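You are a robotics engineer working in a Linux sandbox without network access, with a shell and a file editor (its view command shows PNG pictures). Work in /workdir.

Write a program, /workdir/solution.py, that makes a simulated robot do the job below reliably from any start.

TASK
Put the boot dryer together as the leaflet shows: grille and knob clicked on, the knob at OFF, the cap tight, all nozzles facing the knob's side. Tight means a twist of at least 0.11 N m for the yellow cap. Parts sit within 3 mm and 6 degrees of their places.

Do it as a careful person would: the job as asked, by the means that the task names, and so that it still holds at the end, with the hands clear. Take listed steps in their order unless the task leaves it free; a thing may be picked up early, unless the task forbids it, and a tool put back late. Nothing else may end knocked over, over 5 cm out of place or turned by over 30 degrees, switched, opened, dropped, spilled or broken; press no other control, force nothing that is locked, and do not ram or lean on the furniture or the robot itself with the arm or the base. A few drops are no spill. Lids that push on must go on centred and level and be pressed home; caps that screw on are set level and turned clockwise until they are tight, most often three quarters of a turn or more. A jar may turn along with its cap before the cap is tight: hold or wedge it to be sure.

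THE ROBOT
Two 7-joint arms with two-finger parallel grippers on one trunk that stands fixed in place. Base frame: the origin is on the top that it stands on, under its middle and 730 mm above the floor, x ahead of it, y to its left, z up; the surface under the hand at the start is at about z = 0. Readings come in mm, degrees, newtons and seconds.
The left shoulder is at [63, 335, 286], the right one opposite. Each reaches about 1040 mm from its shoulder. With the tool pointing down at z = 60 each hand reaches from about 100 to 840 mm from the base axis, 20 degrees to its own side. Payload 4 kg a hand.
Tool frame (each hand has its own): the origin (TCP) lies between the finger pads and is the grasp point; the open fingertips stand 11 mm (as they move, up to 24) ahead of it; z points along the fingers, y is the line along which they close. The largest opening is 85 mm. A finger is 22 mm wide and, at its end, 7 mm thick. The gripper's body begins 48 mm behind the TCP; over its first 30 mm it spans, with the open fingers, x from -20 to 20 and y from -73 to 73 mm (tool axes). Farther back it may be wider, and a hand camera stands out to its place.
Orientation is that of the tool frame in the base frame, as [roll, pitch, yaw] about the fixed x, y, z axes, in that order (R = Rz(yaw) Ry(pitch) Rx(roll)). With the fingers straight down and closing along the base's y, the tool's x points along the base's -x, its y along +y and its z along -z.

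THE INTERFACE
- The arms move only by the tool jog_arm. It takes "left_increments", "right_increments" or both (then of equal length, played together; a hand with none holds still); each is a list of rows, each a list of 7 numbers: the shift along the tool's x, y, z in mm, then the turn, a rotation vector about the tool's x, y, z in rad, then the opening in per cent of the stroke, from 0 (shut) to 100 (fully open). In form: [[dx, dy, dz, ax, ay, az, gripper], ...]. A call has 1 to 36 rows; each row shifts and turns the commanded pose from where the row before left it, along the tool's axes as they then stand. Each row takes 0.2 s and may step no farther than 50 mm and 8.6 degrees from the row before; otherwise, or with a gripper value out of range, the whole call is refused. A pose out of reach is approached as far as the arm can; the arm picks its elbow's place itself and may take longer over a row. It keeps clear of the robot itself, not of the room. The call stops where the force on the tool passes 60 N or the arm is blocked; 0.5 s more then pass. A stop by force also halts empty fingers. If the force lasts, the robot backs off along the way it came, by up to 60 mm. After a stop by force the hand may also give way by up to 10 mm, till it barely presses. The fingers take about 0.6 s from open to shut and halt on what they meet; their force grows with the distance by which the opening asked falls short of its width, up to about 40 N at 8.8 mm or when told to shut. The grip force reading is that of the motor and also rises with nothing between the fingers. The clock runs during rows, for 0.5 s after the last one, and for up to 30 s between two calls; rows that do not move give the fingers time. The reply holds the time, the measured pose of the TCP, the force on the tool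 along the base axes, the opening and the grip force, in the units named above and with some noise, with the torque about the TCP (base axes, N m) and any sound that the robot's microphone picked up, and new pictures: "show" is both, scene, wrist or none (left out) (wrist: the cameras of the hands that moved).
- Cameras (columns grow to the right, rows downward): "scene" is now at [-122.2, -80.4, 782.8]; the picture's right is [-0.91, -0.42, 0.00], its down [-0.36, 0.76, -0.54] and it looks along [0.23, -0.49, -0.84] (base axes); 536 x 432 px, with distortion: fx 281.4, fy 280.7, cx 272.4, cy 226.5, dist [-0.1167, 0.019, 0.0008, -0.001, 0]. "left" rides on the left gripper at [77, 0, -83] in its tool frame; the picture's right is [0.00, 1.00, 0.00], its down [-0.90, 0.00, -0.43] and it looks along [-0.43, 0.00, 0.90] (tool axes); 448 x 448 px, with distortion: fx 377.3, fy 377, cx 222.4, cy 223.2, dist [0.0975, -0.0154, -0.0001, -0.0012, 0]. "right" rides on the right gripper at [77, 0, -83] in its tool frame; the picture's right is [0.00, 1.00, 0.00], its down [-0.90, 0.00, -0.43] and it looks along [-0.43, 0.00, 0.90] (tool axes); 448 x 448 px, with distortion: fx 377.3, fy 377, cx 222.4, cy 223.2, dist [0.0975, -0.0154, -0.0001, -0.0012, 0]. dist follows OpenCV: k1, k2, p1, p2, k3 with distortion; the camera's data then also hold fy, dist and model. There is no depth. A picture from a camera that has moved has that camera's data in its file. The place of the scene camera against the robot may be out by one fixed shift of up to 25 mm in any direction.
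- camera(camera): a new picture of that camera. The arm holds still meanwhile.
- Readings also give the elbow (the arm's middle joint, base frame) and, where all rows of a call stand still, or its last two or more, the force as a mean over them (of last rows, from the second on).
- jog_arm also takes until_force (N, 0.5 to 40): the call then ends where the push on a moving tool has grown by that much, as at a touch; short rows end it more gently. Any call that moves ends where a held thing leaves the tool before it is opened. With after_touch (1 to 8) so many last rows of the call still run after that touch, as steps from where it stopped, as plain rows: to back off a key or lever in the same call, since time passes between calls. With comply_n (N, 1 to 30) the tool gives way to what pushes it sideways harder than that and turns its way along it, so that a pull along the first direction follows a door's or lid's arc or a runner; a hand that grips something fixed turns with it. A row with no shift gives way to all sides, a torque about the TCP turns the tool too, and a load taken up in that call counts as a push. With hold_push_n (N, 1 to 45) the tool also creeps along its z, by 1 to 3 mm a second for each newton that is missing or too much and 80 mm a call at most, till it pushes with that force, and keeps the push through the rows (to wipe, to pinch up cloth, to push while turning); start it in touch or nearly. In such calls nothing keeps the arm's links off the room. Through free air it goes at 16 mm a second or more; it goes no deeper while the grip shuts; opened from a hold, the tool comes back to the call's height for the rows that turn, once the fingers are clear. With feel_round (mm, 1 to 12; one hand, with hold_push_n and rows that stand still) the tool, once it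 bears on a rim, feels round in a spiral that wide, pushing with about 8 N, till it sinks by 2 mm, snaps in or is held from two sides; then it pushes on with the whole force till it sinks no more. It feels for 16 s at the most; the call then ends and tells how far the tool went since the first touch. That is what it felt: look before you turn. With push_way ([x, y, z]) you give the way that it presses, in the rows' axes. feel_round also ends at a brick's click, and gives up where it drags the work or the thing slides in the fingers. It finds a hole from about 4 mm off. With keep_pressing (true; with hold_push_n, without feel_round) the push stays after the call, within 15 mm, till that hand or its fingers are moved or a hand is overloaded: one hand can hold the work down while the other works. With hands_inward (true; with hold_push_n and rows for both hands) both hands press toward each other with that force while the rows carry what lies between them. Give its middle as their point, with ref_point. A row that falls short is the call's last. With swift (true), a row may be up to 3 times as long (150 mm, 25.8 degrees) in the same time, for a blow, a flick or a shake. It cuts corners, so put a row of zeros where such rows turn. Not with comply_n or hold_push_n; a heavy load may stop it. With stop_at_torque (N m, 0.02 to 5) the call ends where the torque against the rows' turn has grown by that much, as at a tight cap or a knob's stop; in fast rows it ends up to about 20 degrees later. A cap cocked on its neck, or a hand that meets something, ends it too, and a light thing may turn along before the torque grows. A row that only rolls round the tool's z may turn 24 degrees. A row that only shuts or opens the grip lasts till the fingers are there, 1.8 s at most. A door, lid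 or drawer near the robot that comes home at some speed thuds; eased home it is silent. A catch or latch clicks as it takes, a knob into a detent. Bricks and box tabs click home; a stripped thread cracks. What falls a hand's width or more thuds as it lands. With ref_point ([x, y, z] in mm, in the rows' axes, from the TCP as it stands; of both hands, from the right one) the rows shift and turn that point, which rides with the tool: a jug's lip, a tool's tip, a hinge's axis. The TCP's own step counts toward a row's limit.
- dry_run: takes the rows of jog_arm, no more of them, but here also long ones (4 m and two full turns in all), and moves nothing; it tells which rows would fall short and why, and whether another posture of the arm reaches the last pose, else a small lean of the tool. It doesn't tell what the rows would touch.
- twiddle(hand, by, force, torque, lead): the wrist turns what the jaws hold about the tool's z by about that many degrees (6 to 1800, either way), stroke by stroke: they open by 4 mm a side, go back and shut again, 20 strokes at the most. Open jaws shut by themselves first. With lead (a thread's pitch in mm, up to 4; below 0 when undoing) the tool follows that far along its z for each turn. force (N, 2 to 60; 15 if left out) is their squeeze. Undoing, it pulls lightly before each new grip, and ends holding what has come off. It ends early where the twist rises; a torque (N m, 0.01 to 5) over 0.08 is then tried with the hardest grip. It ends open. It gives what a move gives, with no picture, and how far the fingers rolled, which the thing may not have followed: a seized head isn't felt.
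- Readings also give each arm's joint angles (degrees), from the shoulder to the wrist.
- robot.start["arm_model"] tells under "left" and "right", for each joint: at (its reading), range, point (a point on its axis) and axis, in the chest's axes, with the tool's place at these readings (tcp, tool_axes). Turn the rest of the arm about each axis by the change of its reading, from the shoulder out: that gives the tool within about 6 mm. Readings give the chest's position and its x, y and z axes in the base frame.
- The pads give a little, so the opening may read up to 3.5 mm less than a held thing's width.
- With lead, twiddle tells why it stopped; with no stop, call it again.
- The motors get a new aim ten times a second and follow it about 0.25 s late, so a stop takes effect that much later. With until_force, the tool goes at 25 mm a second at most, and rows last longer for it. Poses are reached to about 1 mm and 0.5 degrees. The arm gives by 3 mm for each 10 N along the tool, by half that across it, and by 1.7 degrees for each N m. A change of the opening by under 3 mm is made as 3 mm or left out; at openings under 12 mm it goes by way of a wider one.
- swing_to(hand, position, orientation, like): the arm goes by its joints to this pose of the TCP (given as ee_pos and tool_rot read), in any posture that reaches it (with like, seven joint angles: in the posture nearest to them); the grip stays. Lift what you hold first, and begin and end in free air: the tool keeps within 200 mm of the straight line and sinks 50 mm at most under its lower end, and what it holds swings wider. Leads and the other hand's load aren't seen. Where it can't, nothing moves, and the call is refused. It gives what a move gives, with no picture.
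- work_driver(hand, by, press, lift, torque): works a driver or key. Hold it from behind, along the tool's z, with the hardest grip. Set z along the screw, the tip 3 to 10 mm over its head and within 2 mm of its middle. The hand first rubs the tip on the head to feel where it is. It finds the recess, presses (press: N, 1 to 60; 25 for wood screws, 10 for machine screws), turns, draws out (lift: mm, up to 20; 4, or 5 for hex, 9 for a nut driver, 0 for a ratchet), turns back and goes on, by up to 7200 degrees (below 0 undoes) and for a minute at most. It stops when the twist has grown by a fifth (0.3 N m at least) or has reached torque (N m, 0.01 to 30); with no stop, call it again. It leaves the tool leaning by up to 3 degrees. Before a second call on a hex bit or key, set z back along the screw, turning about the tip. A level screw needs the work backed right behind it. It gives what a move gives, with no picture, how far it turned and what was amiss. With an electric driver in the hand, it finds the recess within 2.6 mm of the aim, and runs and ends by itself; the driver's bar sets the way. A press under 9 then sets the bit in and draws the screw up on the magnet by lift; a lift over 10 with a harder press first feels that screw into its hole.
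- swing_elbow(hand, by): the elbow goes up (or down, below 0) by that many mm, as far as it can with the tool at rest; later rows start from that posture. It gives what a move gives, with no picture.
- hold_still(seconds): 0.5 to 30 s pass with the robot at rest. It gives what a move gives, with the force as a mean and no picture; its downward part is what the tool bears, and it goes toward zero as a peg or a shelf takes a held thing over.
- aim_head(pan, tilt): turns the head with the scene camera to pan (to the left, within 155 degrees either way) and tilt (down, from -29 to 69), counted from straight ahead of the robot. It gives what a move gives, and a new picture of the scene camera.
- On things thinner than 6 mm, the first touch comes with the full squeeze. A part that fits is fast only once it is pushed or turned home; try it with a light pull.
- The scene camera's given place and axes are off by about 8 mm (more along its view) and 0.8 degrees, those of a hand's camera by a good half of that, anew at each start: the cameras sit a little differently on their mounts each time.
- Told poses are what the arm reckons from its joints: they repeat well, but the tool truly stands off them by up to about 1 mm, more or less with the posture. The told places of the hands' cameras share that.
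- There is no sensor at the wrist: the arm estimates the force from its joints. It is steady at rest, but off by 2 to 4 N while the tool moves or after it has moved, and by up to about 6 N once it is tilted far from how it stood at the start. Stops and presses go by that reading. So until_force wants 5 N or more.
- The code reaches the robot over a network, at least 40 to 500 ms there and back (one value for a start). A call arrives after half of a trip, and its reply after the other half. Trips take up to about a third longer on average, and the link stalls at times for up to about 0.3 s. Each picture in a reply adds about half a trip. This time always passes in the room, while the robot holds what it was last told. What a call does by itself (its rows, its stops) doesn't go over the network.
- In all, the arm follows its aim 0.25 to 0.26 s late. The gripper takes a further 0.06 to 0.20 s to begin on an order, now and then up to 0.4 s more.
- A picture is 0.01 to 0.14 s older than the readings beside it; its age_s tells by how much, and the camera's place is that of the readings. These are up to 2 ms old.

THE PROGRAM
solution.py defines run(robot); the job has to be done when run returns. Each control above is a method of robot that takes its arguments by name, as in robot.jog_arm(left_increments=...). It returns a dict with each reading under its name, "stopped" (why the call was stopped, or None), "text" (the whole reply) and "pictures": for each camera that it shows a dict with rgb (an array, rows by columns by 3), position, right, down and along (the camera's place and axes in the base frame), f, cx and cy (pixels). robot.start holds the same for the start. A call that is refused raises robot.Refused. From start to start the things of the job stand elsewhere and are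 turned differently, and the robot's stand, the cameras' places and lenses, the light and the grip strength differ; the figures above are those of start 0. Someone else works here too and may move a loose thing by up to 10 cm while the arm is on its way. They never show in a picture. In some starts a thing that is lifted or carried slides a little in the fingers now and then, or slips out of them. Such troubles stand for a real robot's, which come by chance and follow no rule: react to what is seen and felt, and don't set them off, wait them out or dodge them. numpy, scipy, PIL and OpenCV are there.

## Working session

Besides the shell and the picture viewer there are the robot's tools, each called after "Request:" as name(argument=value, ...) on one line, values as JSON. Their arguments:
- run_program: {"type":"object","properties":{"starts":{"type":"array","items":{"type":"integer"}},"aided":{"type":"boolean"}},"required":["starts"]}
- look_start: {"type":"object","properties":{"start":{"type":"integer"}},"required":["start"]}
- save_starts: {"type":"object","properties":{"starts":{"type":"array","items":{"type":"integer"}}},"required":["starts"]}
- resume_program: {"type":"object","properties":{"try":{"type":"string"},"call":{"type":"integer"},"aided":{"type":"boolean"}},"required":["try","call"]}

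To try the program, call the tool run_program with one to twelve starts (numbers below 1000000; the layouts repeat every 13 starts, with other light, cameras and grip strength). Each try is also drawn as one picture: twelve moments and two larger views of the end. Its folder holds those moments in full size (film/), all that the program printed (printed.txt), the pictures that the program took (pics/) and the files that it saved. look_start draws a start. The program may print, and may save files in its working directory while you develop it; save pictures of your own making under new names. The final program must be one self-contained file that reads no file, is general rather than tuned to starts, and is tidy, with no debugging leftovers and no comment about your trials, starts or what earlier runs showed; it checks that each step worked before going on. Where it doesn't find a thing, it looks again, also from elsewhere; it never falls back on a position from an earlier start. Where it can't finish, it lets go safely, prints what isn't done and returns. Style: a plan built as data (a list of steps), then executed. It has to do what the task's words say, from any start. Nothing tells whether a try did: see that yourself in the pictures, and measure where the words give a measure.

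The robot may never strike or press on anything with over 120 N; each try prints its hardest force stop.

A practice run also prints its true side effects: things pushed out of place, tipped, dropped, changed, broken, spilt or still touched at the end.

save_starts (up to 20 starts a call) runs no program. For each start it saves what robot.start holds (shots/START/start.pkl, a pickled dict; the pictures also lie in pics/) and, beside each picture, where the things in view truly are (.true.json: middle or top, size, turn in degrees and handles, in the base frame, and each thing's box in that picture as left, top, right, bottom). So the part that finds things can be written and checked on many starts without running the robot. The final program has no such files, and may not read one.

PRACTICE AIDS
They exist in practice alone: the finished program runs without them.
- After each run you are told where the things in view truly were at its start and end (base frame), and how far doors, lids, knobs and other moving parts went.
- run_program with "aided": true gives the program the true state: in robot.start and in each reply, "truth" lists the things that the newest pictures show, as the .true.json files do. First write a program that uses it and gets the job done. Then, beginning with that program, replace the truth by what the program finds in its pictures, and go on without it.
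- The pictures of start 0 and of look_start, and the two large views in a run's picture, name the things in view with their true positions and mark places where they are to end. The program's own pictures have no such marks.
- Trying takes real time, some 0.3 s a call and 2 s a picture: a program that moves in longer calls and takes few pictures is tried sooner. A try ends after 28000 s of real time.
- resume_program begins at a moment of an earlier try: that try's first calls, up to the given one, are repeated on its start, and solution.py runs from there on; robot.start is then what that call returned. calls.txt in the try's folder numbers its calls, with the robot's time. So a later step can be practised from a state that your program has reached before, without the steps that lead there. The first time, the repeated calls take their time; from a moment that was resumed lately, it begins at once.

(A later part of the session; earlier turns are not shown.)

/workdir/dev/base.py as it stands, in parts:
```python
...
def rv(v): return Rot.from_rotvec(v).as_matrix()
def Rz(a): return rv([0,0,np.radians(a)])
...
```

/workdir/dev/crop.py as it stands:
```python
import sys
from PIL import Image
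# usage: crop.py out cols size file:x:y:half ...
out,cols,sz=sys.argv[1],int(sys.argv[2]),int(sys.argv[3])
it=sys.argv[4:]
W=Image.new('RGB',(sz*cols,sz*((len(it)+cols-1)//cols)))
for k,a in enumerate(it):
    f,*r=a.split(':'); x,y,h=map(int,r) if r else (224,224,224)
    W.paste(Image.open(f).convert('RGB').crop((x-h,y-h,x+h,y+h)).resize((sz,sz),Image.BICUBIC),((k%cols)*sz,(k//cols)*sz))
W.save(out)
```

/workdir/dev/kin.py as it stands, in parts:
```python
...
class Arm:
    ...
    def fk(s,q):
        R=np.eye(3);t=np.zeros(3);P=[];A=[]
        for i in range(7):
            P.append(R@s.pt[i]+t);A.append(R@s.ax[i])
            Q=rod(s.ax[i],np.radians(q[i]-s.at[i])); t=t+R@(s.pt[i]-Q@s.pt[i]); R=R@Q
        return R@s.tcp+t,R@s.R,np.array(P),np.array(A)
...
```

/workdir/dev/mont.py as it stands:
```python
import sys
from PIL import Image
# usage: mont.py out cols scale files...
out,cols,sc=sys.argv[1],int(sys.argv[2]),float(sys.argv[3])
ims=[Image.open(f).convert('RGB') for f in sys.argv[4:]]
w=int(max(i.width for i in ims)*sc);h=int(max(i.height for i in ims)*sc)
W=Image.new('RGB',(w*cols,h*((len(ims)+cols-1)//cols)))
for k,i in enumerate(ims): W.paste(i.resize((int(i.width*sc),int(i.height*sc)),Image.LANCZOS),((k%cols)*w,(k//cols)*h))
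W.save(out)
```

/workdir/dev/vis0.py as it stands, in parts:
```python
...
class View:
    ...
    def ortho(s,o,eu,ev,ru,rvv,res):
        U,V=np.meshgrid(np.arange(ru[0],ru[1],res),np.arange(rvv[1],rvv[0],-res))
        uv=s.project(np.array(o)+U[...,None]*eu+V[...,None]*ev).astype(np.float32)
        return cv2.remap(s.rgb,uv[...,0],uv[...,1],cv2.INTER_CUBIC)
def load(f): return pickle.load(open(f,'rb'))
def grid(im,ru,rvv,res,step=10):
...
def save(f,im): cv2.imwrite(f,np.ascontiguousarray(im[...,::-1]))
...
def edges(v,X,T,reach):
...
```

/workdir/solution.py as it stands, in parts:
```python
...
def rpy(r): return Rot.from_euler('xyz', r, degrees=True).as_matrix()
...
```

View /workdir/tmp/m.png

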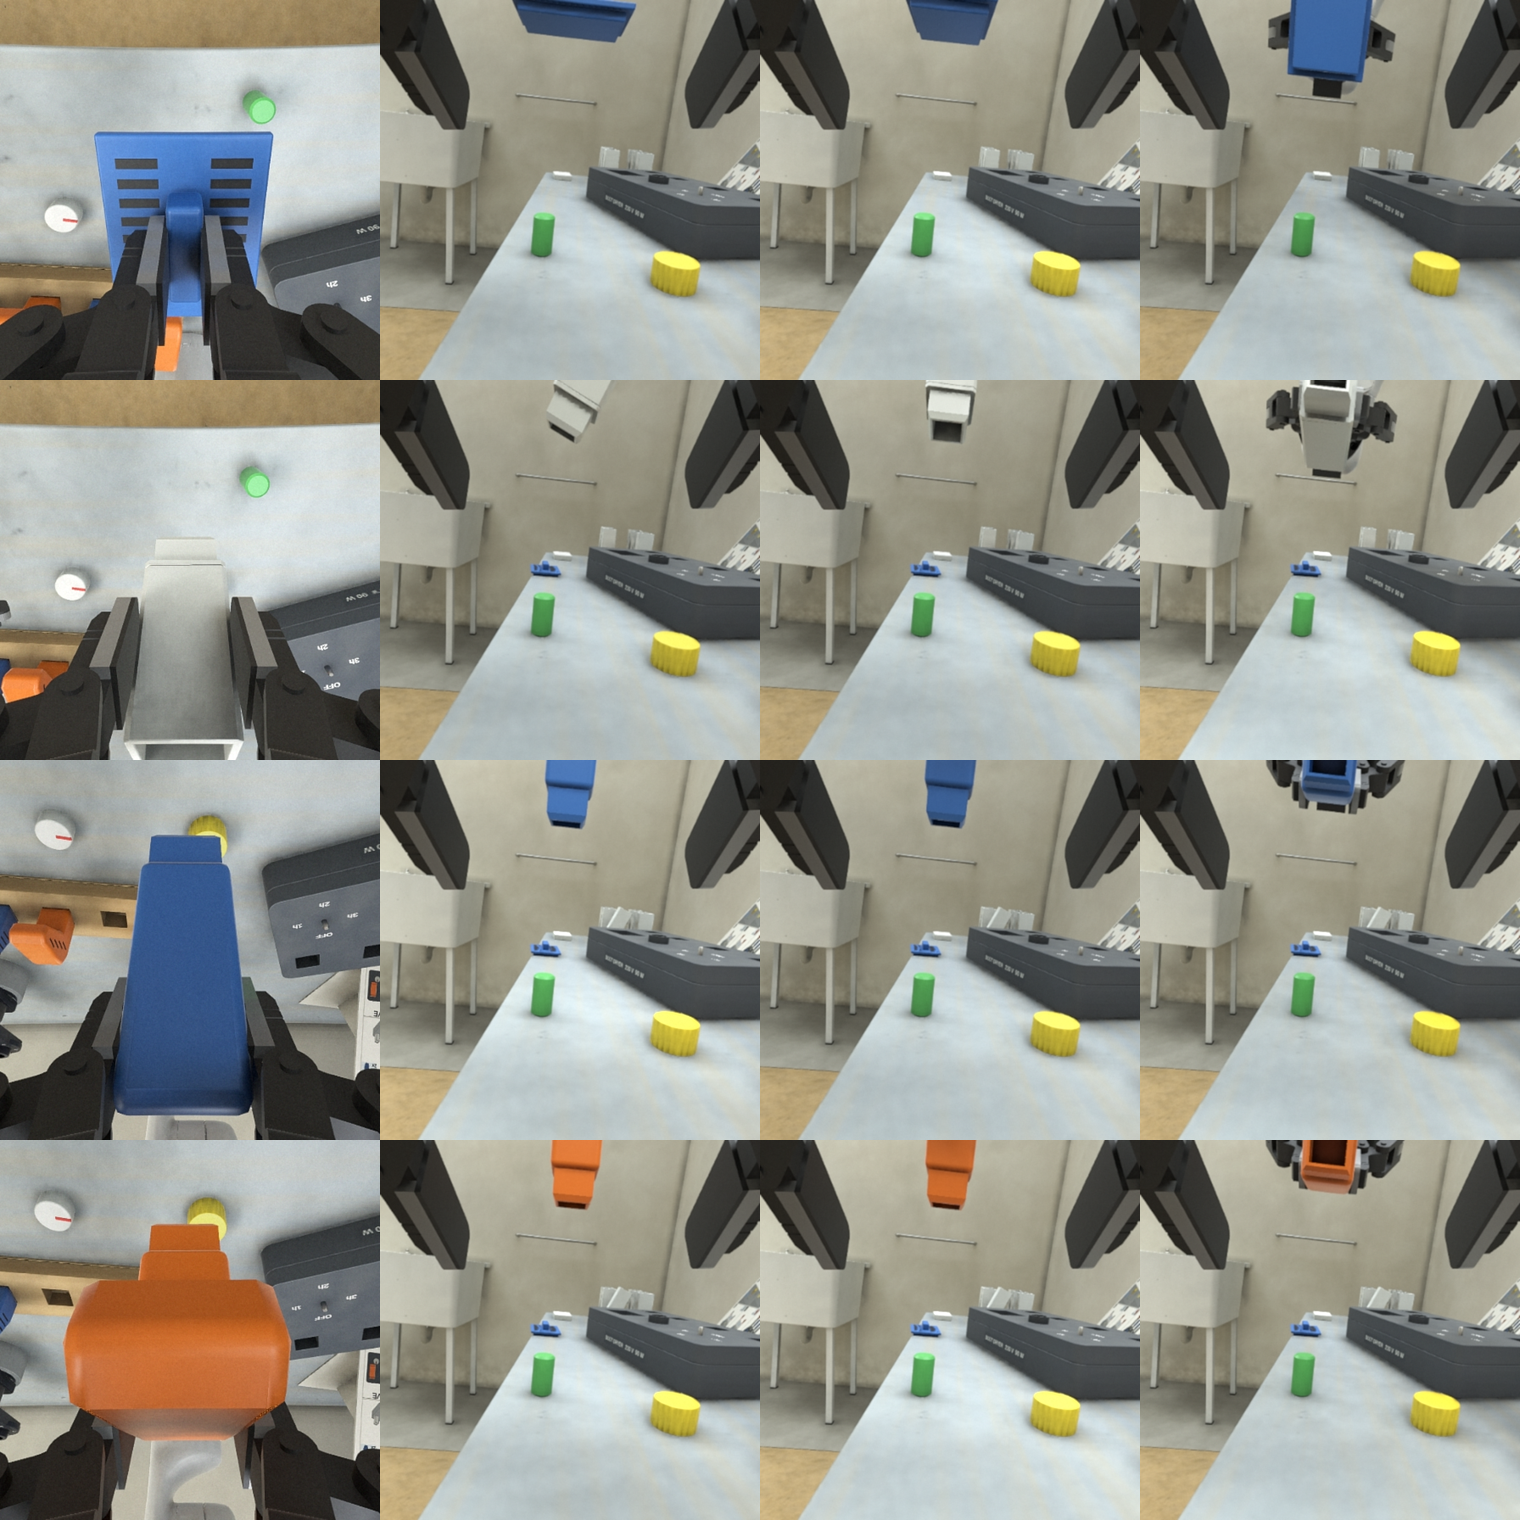

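```bash
cd /workdir
cat > tmp/t.py <<'EOF'
import sys,pickle,re; sys.path.insert(0,'dev')
from kin import *; from base import *
np.set_printoptions(precision=1,suppress=True,linewidth=200)
st=pickle.load(open('shots/0/start.pkl','rb'))
A=Arm(st,'right')
def sim(q,q1,W=np.ones(7),n=60):
    q=np.array(q,float); p0,R0,_,_=A.fk(q); p1,R1,_,_=A.fk(q1); w=Rot.from_matrix(R0.T@R1).as_rotvec()
    for t in np.linspace(0,1,n+1)[1:]:
        for it in range(2):
            p,R,P,ax=A.fk(q); J=np.r_[np.cross(ax,p-P).T/1000,ax.T]
            e=np.r_[(p0+t*(p1-p0)-p)/1000,Rot.from_matrix(R0@rv(w*t)@R.T).as_rotvec()]
            q+=np.degrees(W*(J.T@np.linalg.solve((J*W)@J.T+1e-8*np.eye(6),e)))
    return q
P=[([-78.9,23.4,16.4,80.2,-6.6,77.3,-84.6],[-49.2,17.4,11.9,72.3,-3.5,90.6,-119.5]),
([-49.2,17.4,11.9,72.3,-3.5,90.6,-119.5],[-59.6,17.6,-3.7,71.9,1.1,90.6,-33.7]),
([-59.6,17.6,-3.7,71.9,1.1,90.6,-33.7],[-70.2,18.8,-19.9,71.4,6.5,90.7,51.5]),
([-98.1,-4.3,-29.7,106.9,-21.7,70.5,74.8],[-88.9,-55.2,-25.0,120.0,-40.4,101.8,60.5]),
([-88.9,-55.2,-25.0,120.0,-40.4,101.8,60.5],[-86.3,-60.1,-77.5,102.2,-39.8,103.4,65.8]),
([-88.9,-59.6,-107.6,78.2,-30.4,111.4,43.0],[-157.7,-45.1,-85.0,123.1,-31.7,95.5,33.1]),
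([-54.3,61.2,22.1,65.9,30.4,93.5,-130.5],[-43.4,52.0,20.6,89.0,26.5,88.1,-143.5]),
([-7.7,58.6,-10.2,74.8,5.6,117.4,175.3],[-4.2,39.8,-29.3,90.8,2.4,91.3,154.1]),
([24.0,1.0,-9.8,126.5,0.9,53.1,-5.5],[36.0,7.3,-18.4,142.1,5.1,31.9,-29.7]),
]
for a,b in P: print(np.array(b),sim(a,b)-b)
EOF
python3 tmp/t.py
```

```text
[ -49.2   17.4   11.9   72.3   -3.5   90.6 -119.5] [-1.8 -0.  -2.6 -0.1  0.8 -0.  -0.7]
[-59.6  17.6  -3.7  71.9   1.1  90.6 -33.7] [ 0.3 -0.   0.4  0.  -0.1 -0.   0.1]
[-70.2  18.8 -19.9  71.4   6.5  90.7  51.5] [ 0.3 -0.1  0.5  0.  -0.2 -0.   0.2]
[-88.9 -55.2 -25.  120.  -40.4 101.8  60.5] [ 2.8  1.1 -0.9 -0.   0.5 -2.2 -2.7]
[-86.3 -60.1 -77.5 102.2 -39.8 103.4  65.8] [-2.  -7.1  7.6  0.1 -3.2  6.7  7.6]
[-157.7  -45.1  -85.   123.1  -31.7   95.5   33.1] [-0.2 -2.4  2.2  0.  -0.5  1.8  2.7]
[ -43.4   52.    20.6   89.    26.5   88.1 -143.5] [-0.1 -0.  -0.2 -0.   0.1  0.1 -0.1]
[ -4.2  39.8 -29.3  90.8   2.4  91.3 154.1] [ 8.4 -2.6 14.2  0.4 -5.5  0.1  7.7]
[ 36.    7.3 -18.4 142.1   5.1  31.9 -29.7] [ 0.4 -0.   0.4  0.  -0.1 -0.   0.1]
```

```bash
cd /workdir
cat > tmp/t.py <<'EOF'
import sys; sys.path.insert(0,'dev')
from vis0 import *
c=np.load('tmp/corr0.npy')
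def V(r,n): return View(load(f'runs/{r}_start0/{n}.pkl')['pic'],c)
R=Rz(-5); ex,ey,ez=R.T
res=.3
def side(v,o,s,ru=(-30,75),rv_=(-5,115)): return grid(v.ortho(np.array(o)+ey*s,ex,ez,ru,rv_,res),ru,rv_,res)
row1=[side(V('007','noz_b'),[187,-100,6],17),side(V('007','noz_a'),[204-23*ex[0],-170-23*ex[1],6],17),side(V('007','noz_c'),[191-23*ex[0],-306-23*ex[1],6],-17),side(V('005','noz_c'),[187,-100,6],-17)]
def top(v,o,yaw,ru=(-52.5,52.5),rv_=(-45,45)): R=Rz(yaw); return grid(v.ortho(o,R[:,0],R[:,1],ru,rv_,res),ru,rv_,res)
row2=[top(V('007','grille_a'),[387,-856,8],97),top(V('007','grille_b'),[387,-856,8],97),top(V('007','grille_a'),[387,-856,23],97),top(V('007','duct_a'),[286,-860,96],88)]
save('tmp/m.png',np.vstack([np.hstack(row1),np.hstack(row2)]))
EOF
python3 tmp/t.py
```

```text
(no output)
```

View /workdir/tmp/m.png

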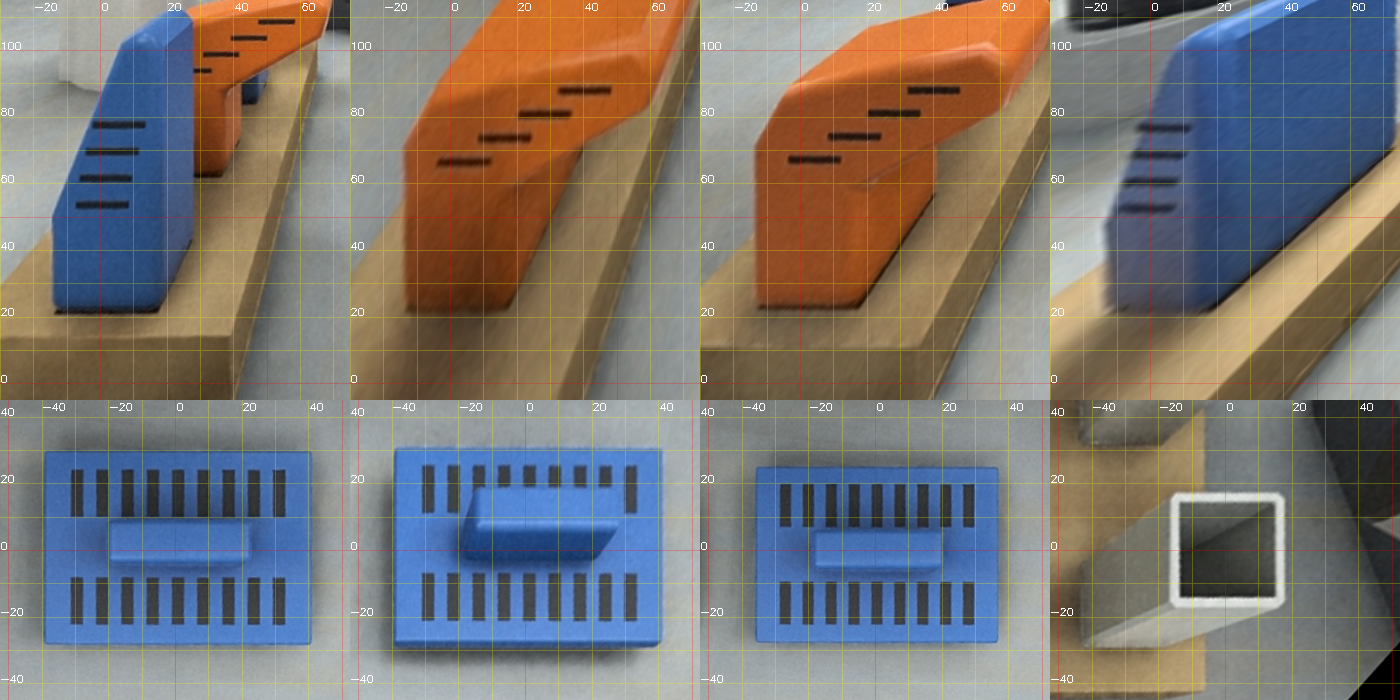

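```bash
mkdir -p /workdir/src; cd /workdir
cat > src/10_geometry.py <<'EOF'
"""Assembles the boot dryer with the right arm, guided by its hand camera.

Every part is modelled as a few convex solids. The models are matched to the edges in the
pictures (to find parts, to see how they sit in the fingers and to check that they are seated)
and serve as obstacles for planning grasps and paths. Lengths are in mm, poses are 4 x 4 matrices.
"""
import itertools
from dataclasses import dataclass, field

import cv2
import numpy as np
from scipy.ndimage import gaussian_filter1d
from scipy.spatial import ConvexHull
from scipy.spatial.transform import Rotation

# ---------------------------------------------------------------- poses

X, Y, Z = np.eye(3)
inv = np.linalg.inv
norm = np.linalg.norm


def frame(rotation=np.eye(3), position=(0, 0, 0)):
    pose = np.eye(4)
    pose[:3, :3], pose[:3, 3] = rotation, position
    return pose


def shift(x, y, z):
    return frame(position=(x, y, z))


def turn(axis, degrees):
    return frame(cv2.Rodrigues(np.radians(degrees) * np.asarray(axis, float))[0])


def nudge(step):
    """The pose for a shift (mm) followed by a rotation vector (degrees)."""
    return frame(turn(step[3:], 1)[:3, :3], step[:3])


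def apply(pose, points):
    return points @ pose[:3, :3].T + pose[:3, 3]


def rotation_vector(pose):
    return Rotation.from_matrix(pose[:3, :3]).as_rotvec()


def gap(a, b):
    """Distance and angle (degrees) between two poses."""
    cosine = (np.sum(a[:3, :3] * b[:3, :3]) - 1) / 2
    return norm(a[:3, 3] - b[:3, 3]), np.degrees(np.arccos(np.clip(cosine, -1, 1)))


def angle(a, b):
    return np.degrees(np.arccos(np.clip(a @ b / norm(a) / norm(b), -1, 1)))


def between(a, b, step, degrees):
    """Evenly spaced poses on the straight way from a (left out) to b."""
    distance, swing = gap(a, b)
    count = int(max(1, np.ceil(distance / step), np.ceil(swing / degrees)))
    axis = rotation_vector(inv(a) @ b)
    return [frame(a[:3, :3] @ cv2.Rodrigues(axis * t)[0], a[:3, 3] + t * (b[:3, 3] - a[:3, 3]))
            for t in np.arange(1, count + 1) / count]


def raised(pose, height):
    return shift(0, 0, height) @ pose


def pointing_down(position, yaw=0, tilt=0):
    """Tool pose with the camera on the side `yaw`; `tilt` leans the wrist to that side."""
    return shift(*position) @ turn(Z, yaw) @ turn(Y, tilt) @ turn(X, 180)


# ---------------------------------------------------------------- shapes

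def box(x, y, z):
    return np.array(list(itertools.product(x, y, z)), float)


def square(*levels):
    """Corners of a square post; each level is (height, half width, corner bevel)."""
    return np.array([(sx * a, sy * b, z) for z, half, bevel in levels
                     for a, b in ((half, half - bevel), (half - bevel, half))
                     for sx in (-1, 1) for sy in (-1, 1)], float)


def ring(radius, z, centre=(0, 0), sides=24):
    angles = np.arange(sides) * 2 * np.pi / sides
    radius = radius * 2 / (1 + np.cos(np.pi / sides))
    return np.c_[centre[0] + radius * np.cos(angles), centre[1] + radius * np.sin(angles), np.full(sides, z)]


def round_post(*levels, centre=(0, 0)):
    """Corners of a round post; each level is (height, radius)."""
    return np.vstack([ring(radius, z, centre) for z, radius in levels])


def rectangle(x, y, z, length, width):
    return np.array([(x + a * length / 2, y + b * width / 2, z) for a, b in ((-1, -1), (1, -1), (1, 1), (-1, 1))])


def slab(profile, half, bevel):
    """A convex x-z profile (anticlockwise) drawn out along y, with bevelled edges."""
    profile = np.array(profile, float)
    ahead = np.roll(profile, -1, 0) - profile
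    ahead /= norm(ahead, axis=1, keepdims=True)
    behind = -np.roll(ahead, 1, 0)
    sine = np.abs(ahead[:, 0] * behind[:, 1] - ahead[:, 1] * behind[:, 0])[:, None]
    inner = profile + bevel * (ahead + behind) / sine
    normals = np.c_[ahead[:, 1], -ahead[:, 0]]
    layers = [(inner, half), (inner + bevel * normals, half - bevel),
              (inner + bevel * np.roll(normals, 1, 0), half - bevel)]
    return np.array([(x, side * y, z) for points, y in layers for x, z in points for side in (-1, 1)])


def along(a, b, spacing):
    count = max(1, round(norm(b - a) / spacing))
    return a + (np.arange(count)[:, None] + 0.5) / count * (b - a)


class Shape:
    """A union of convex solids, with sample points along their edges and along marks on top."""

    def __init__(self, solids, marks=(), spacing=6):
        self.corners = np.vstack(solids)
        low, high = self.corners.min(0), self.corners.max(0)
        self.centre = (low + high) / 2
        self.radius = norm(self.corners - self.centre, axis=1).max()
        hulls = [ConvexHull(corners) for corners in solids]
        self.faces = [np.unique(hull.equations.round(4), axis=0) for hull in hulls]
        rows = [row for index, hull in enumerate(hulls) for row in self._edge_rows(hull, index, spacing)]
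        for outline in marks:
            for a, b in zip(outline, np.roll(outline, -1, 0)):
                rows += [(point, (b - a) / norm(b - a), Z, Z, True) for point in along(a, b, spacing)]
        self.points, self.tangents, self.left, self.right, self.sharp = map(np.array, zip(*rows))
        self.skin = np.vstack([self._skin(hull, 1.5 * spacing) for hull in hulls])

    def _edge_rows(self, hull, index, spacing):
        others = self.faces[:index] + self.faces[index + 1:]
        for i, neighbours in enumerate(hull.neighbors):
            for corner, j in enumerate(neighbours):
                left, right = hull.equations[i, :3], hull.equations[j, :3]
                if j < i or left @ right > 0.9999:
                    continue
                a, b = hull.points[np.delete(hull.simplices[i], corner)]
                for point in along(a, b, spacing):
                    if all((faces[:, :3] @ point + faces[:, 3]).max() > 0.2 for faces in others):
                        yield point, (b - a) / norm(b - a), left, right, left @ right < 0.3

    @staticmethod
    def _skin(hull, spacing):
        """The corners, and points spread over the surface."""
        points = []
        for a, b, c in hull.points[hull.simplices]:
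            n = int(max(norm(a - b), norm(b - c), norm(c - a)) / spacing) + 1
            points += [a + (b - a) * i / n + (c - a) * j / n for i in range(n + 1) for j in range(n + 1 - i)]
        points = np.array(points)
        keep = np.unique((points / spacing).round(), axis=0, return_index=True)[1]
        return np.vstack([hull.points[hull.vertices], points[keep]])

    def distance(self, points):
        """Roughly how far points lie outside the shape (below 0: inside)."""
        return np.min([(points @ faces[:, :3].T + faces[:, 3]).max(1) for faces in self.faces], 0)

    def hides(self, points, eye, margin=-0.15):
        """Which points the shape, grown by a margin, hides from the eye."""
        hidden = np.zeros(len(points), bool)
        for faces in self.faces:
            near = points @ faces[:, :3].T + faces[:, 3] - margin
            far = faces[:, :3] @ eye + faces[:, 3] - margin
            with np.errstate(divide="ignore", invalid="ignore"):
                crossing = near / (near - far)
            enter = np.where(near > 0, np.where(far > 0, 2, crossing), 0).max(1)
            leave = np.where((far > 0) & (near <= 0), crossing, 1).min(1)
            hidden |= enter < leave
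        return hidden

    def showing(self, eye):
        """Which edge samples lie on the outline, or on a sharp edge that faces the eye."""
        left = eye @ self.left.T > np.sum(self.points * self.left, 1)
        right = eye @ self.right.T > np.sum(self.points * self.right, 1)
        return (left != right) | (left & self.sharp)

EOF
cat > tmp/t.py <<'EOF'
import sys; sys.path.insert(0,'dev')
from vis0 import *
c=np.load('tmp/corr0.npy')
ims=[]
res=.3
# finger pictures with a grid on tool plane x=11 (front side of pads)
for n in('fing_100','fing_70','fing_40','fing_0'):
    d=load(f'runs/009_start0/{n}.pkl'); v=View(d['pic'],c); rd=d['reading']; p=np.array(rd['right_ee_pos']);R=rpy(rd['right_tool_rot'])
    ims.append(grid(v.ortho(p+R[:,0]*11,R[:,1],R[:,2],(-5,85),(-50,40),res),(-5,85),(-50,40),res))
row2=[]
for n in('fing_100','fing_70','fing_40','fing_0'):
    row2.append(cv2.resize(load(f'runs/009_start0/{n}.pkl')['pic']['rgb'],(300,300)))
im=np.vstack([np.hstack(ims),np.hstack(row2)])
save('tmp/m.png',(255*(im/255)**.6).astype(np.uint8))
EOF
python3 tmp/t.py; python3 dev/crop.py tmp/m2.png 3 400 shots/3/pics/000_scene.png:110:180:70 shots/8/pics/000_scene.png:110:130:70 shots/7/pics/000_scene.png:390:40:50; python3 dev/mont.py tmp/m.png 1 1 tmp/m.png tmp/m2.png; python3 -c "
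from PIL import Image
Image.open('/workdir/tmp/m.png').crop((0,0,1200,1000)).save('/workdir/tmp/m.png')"
```

```text
(no output)
```

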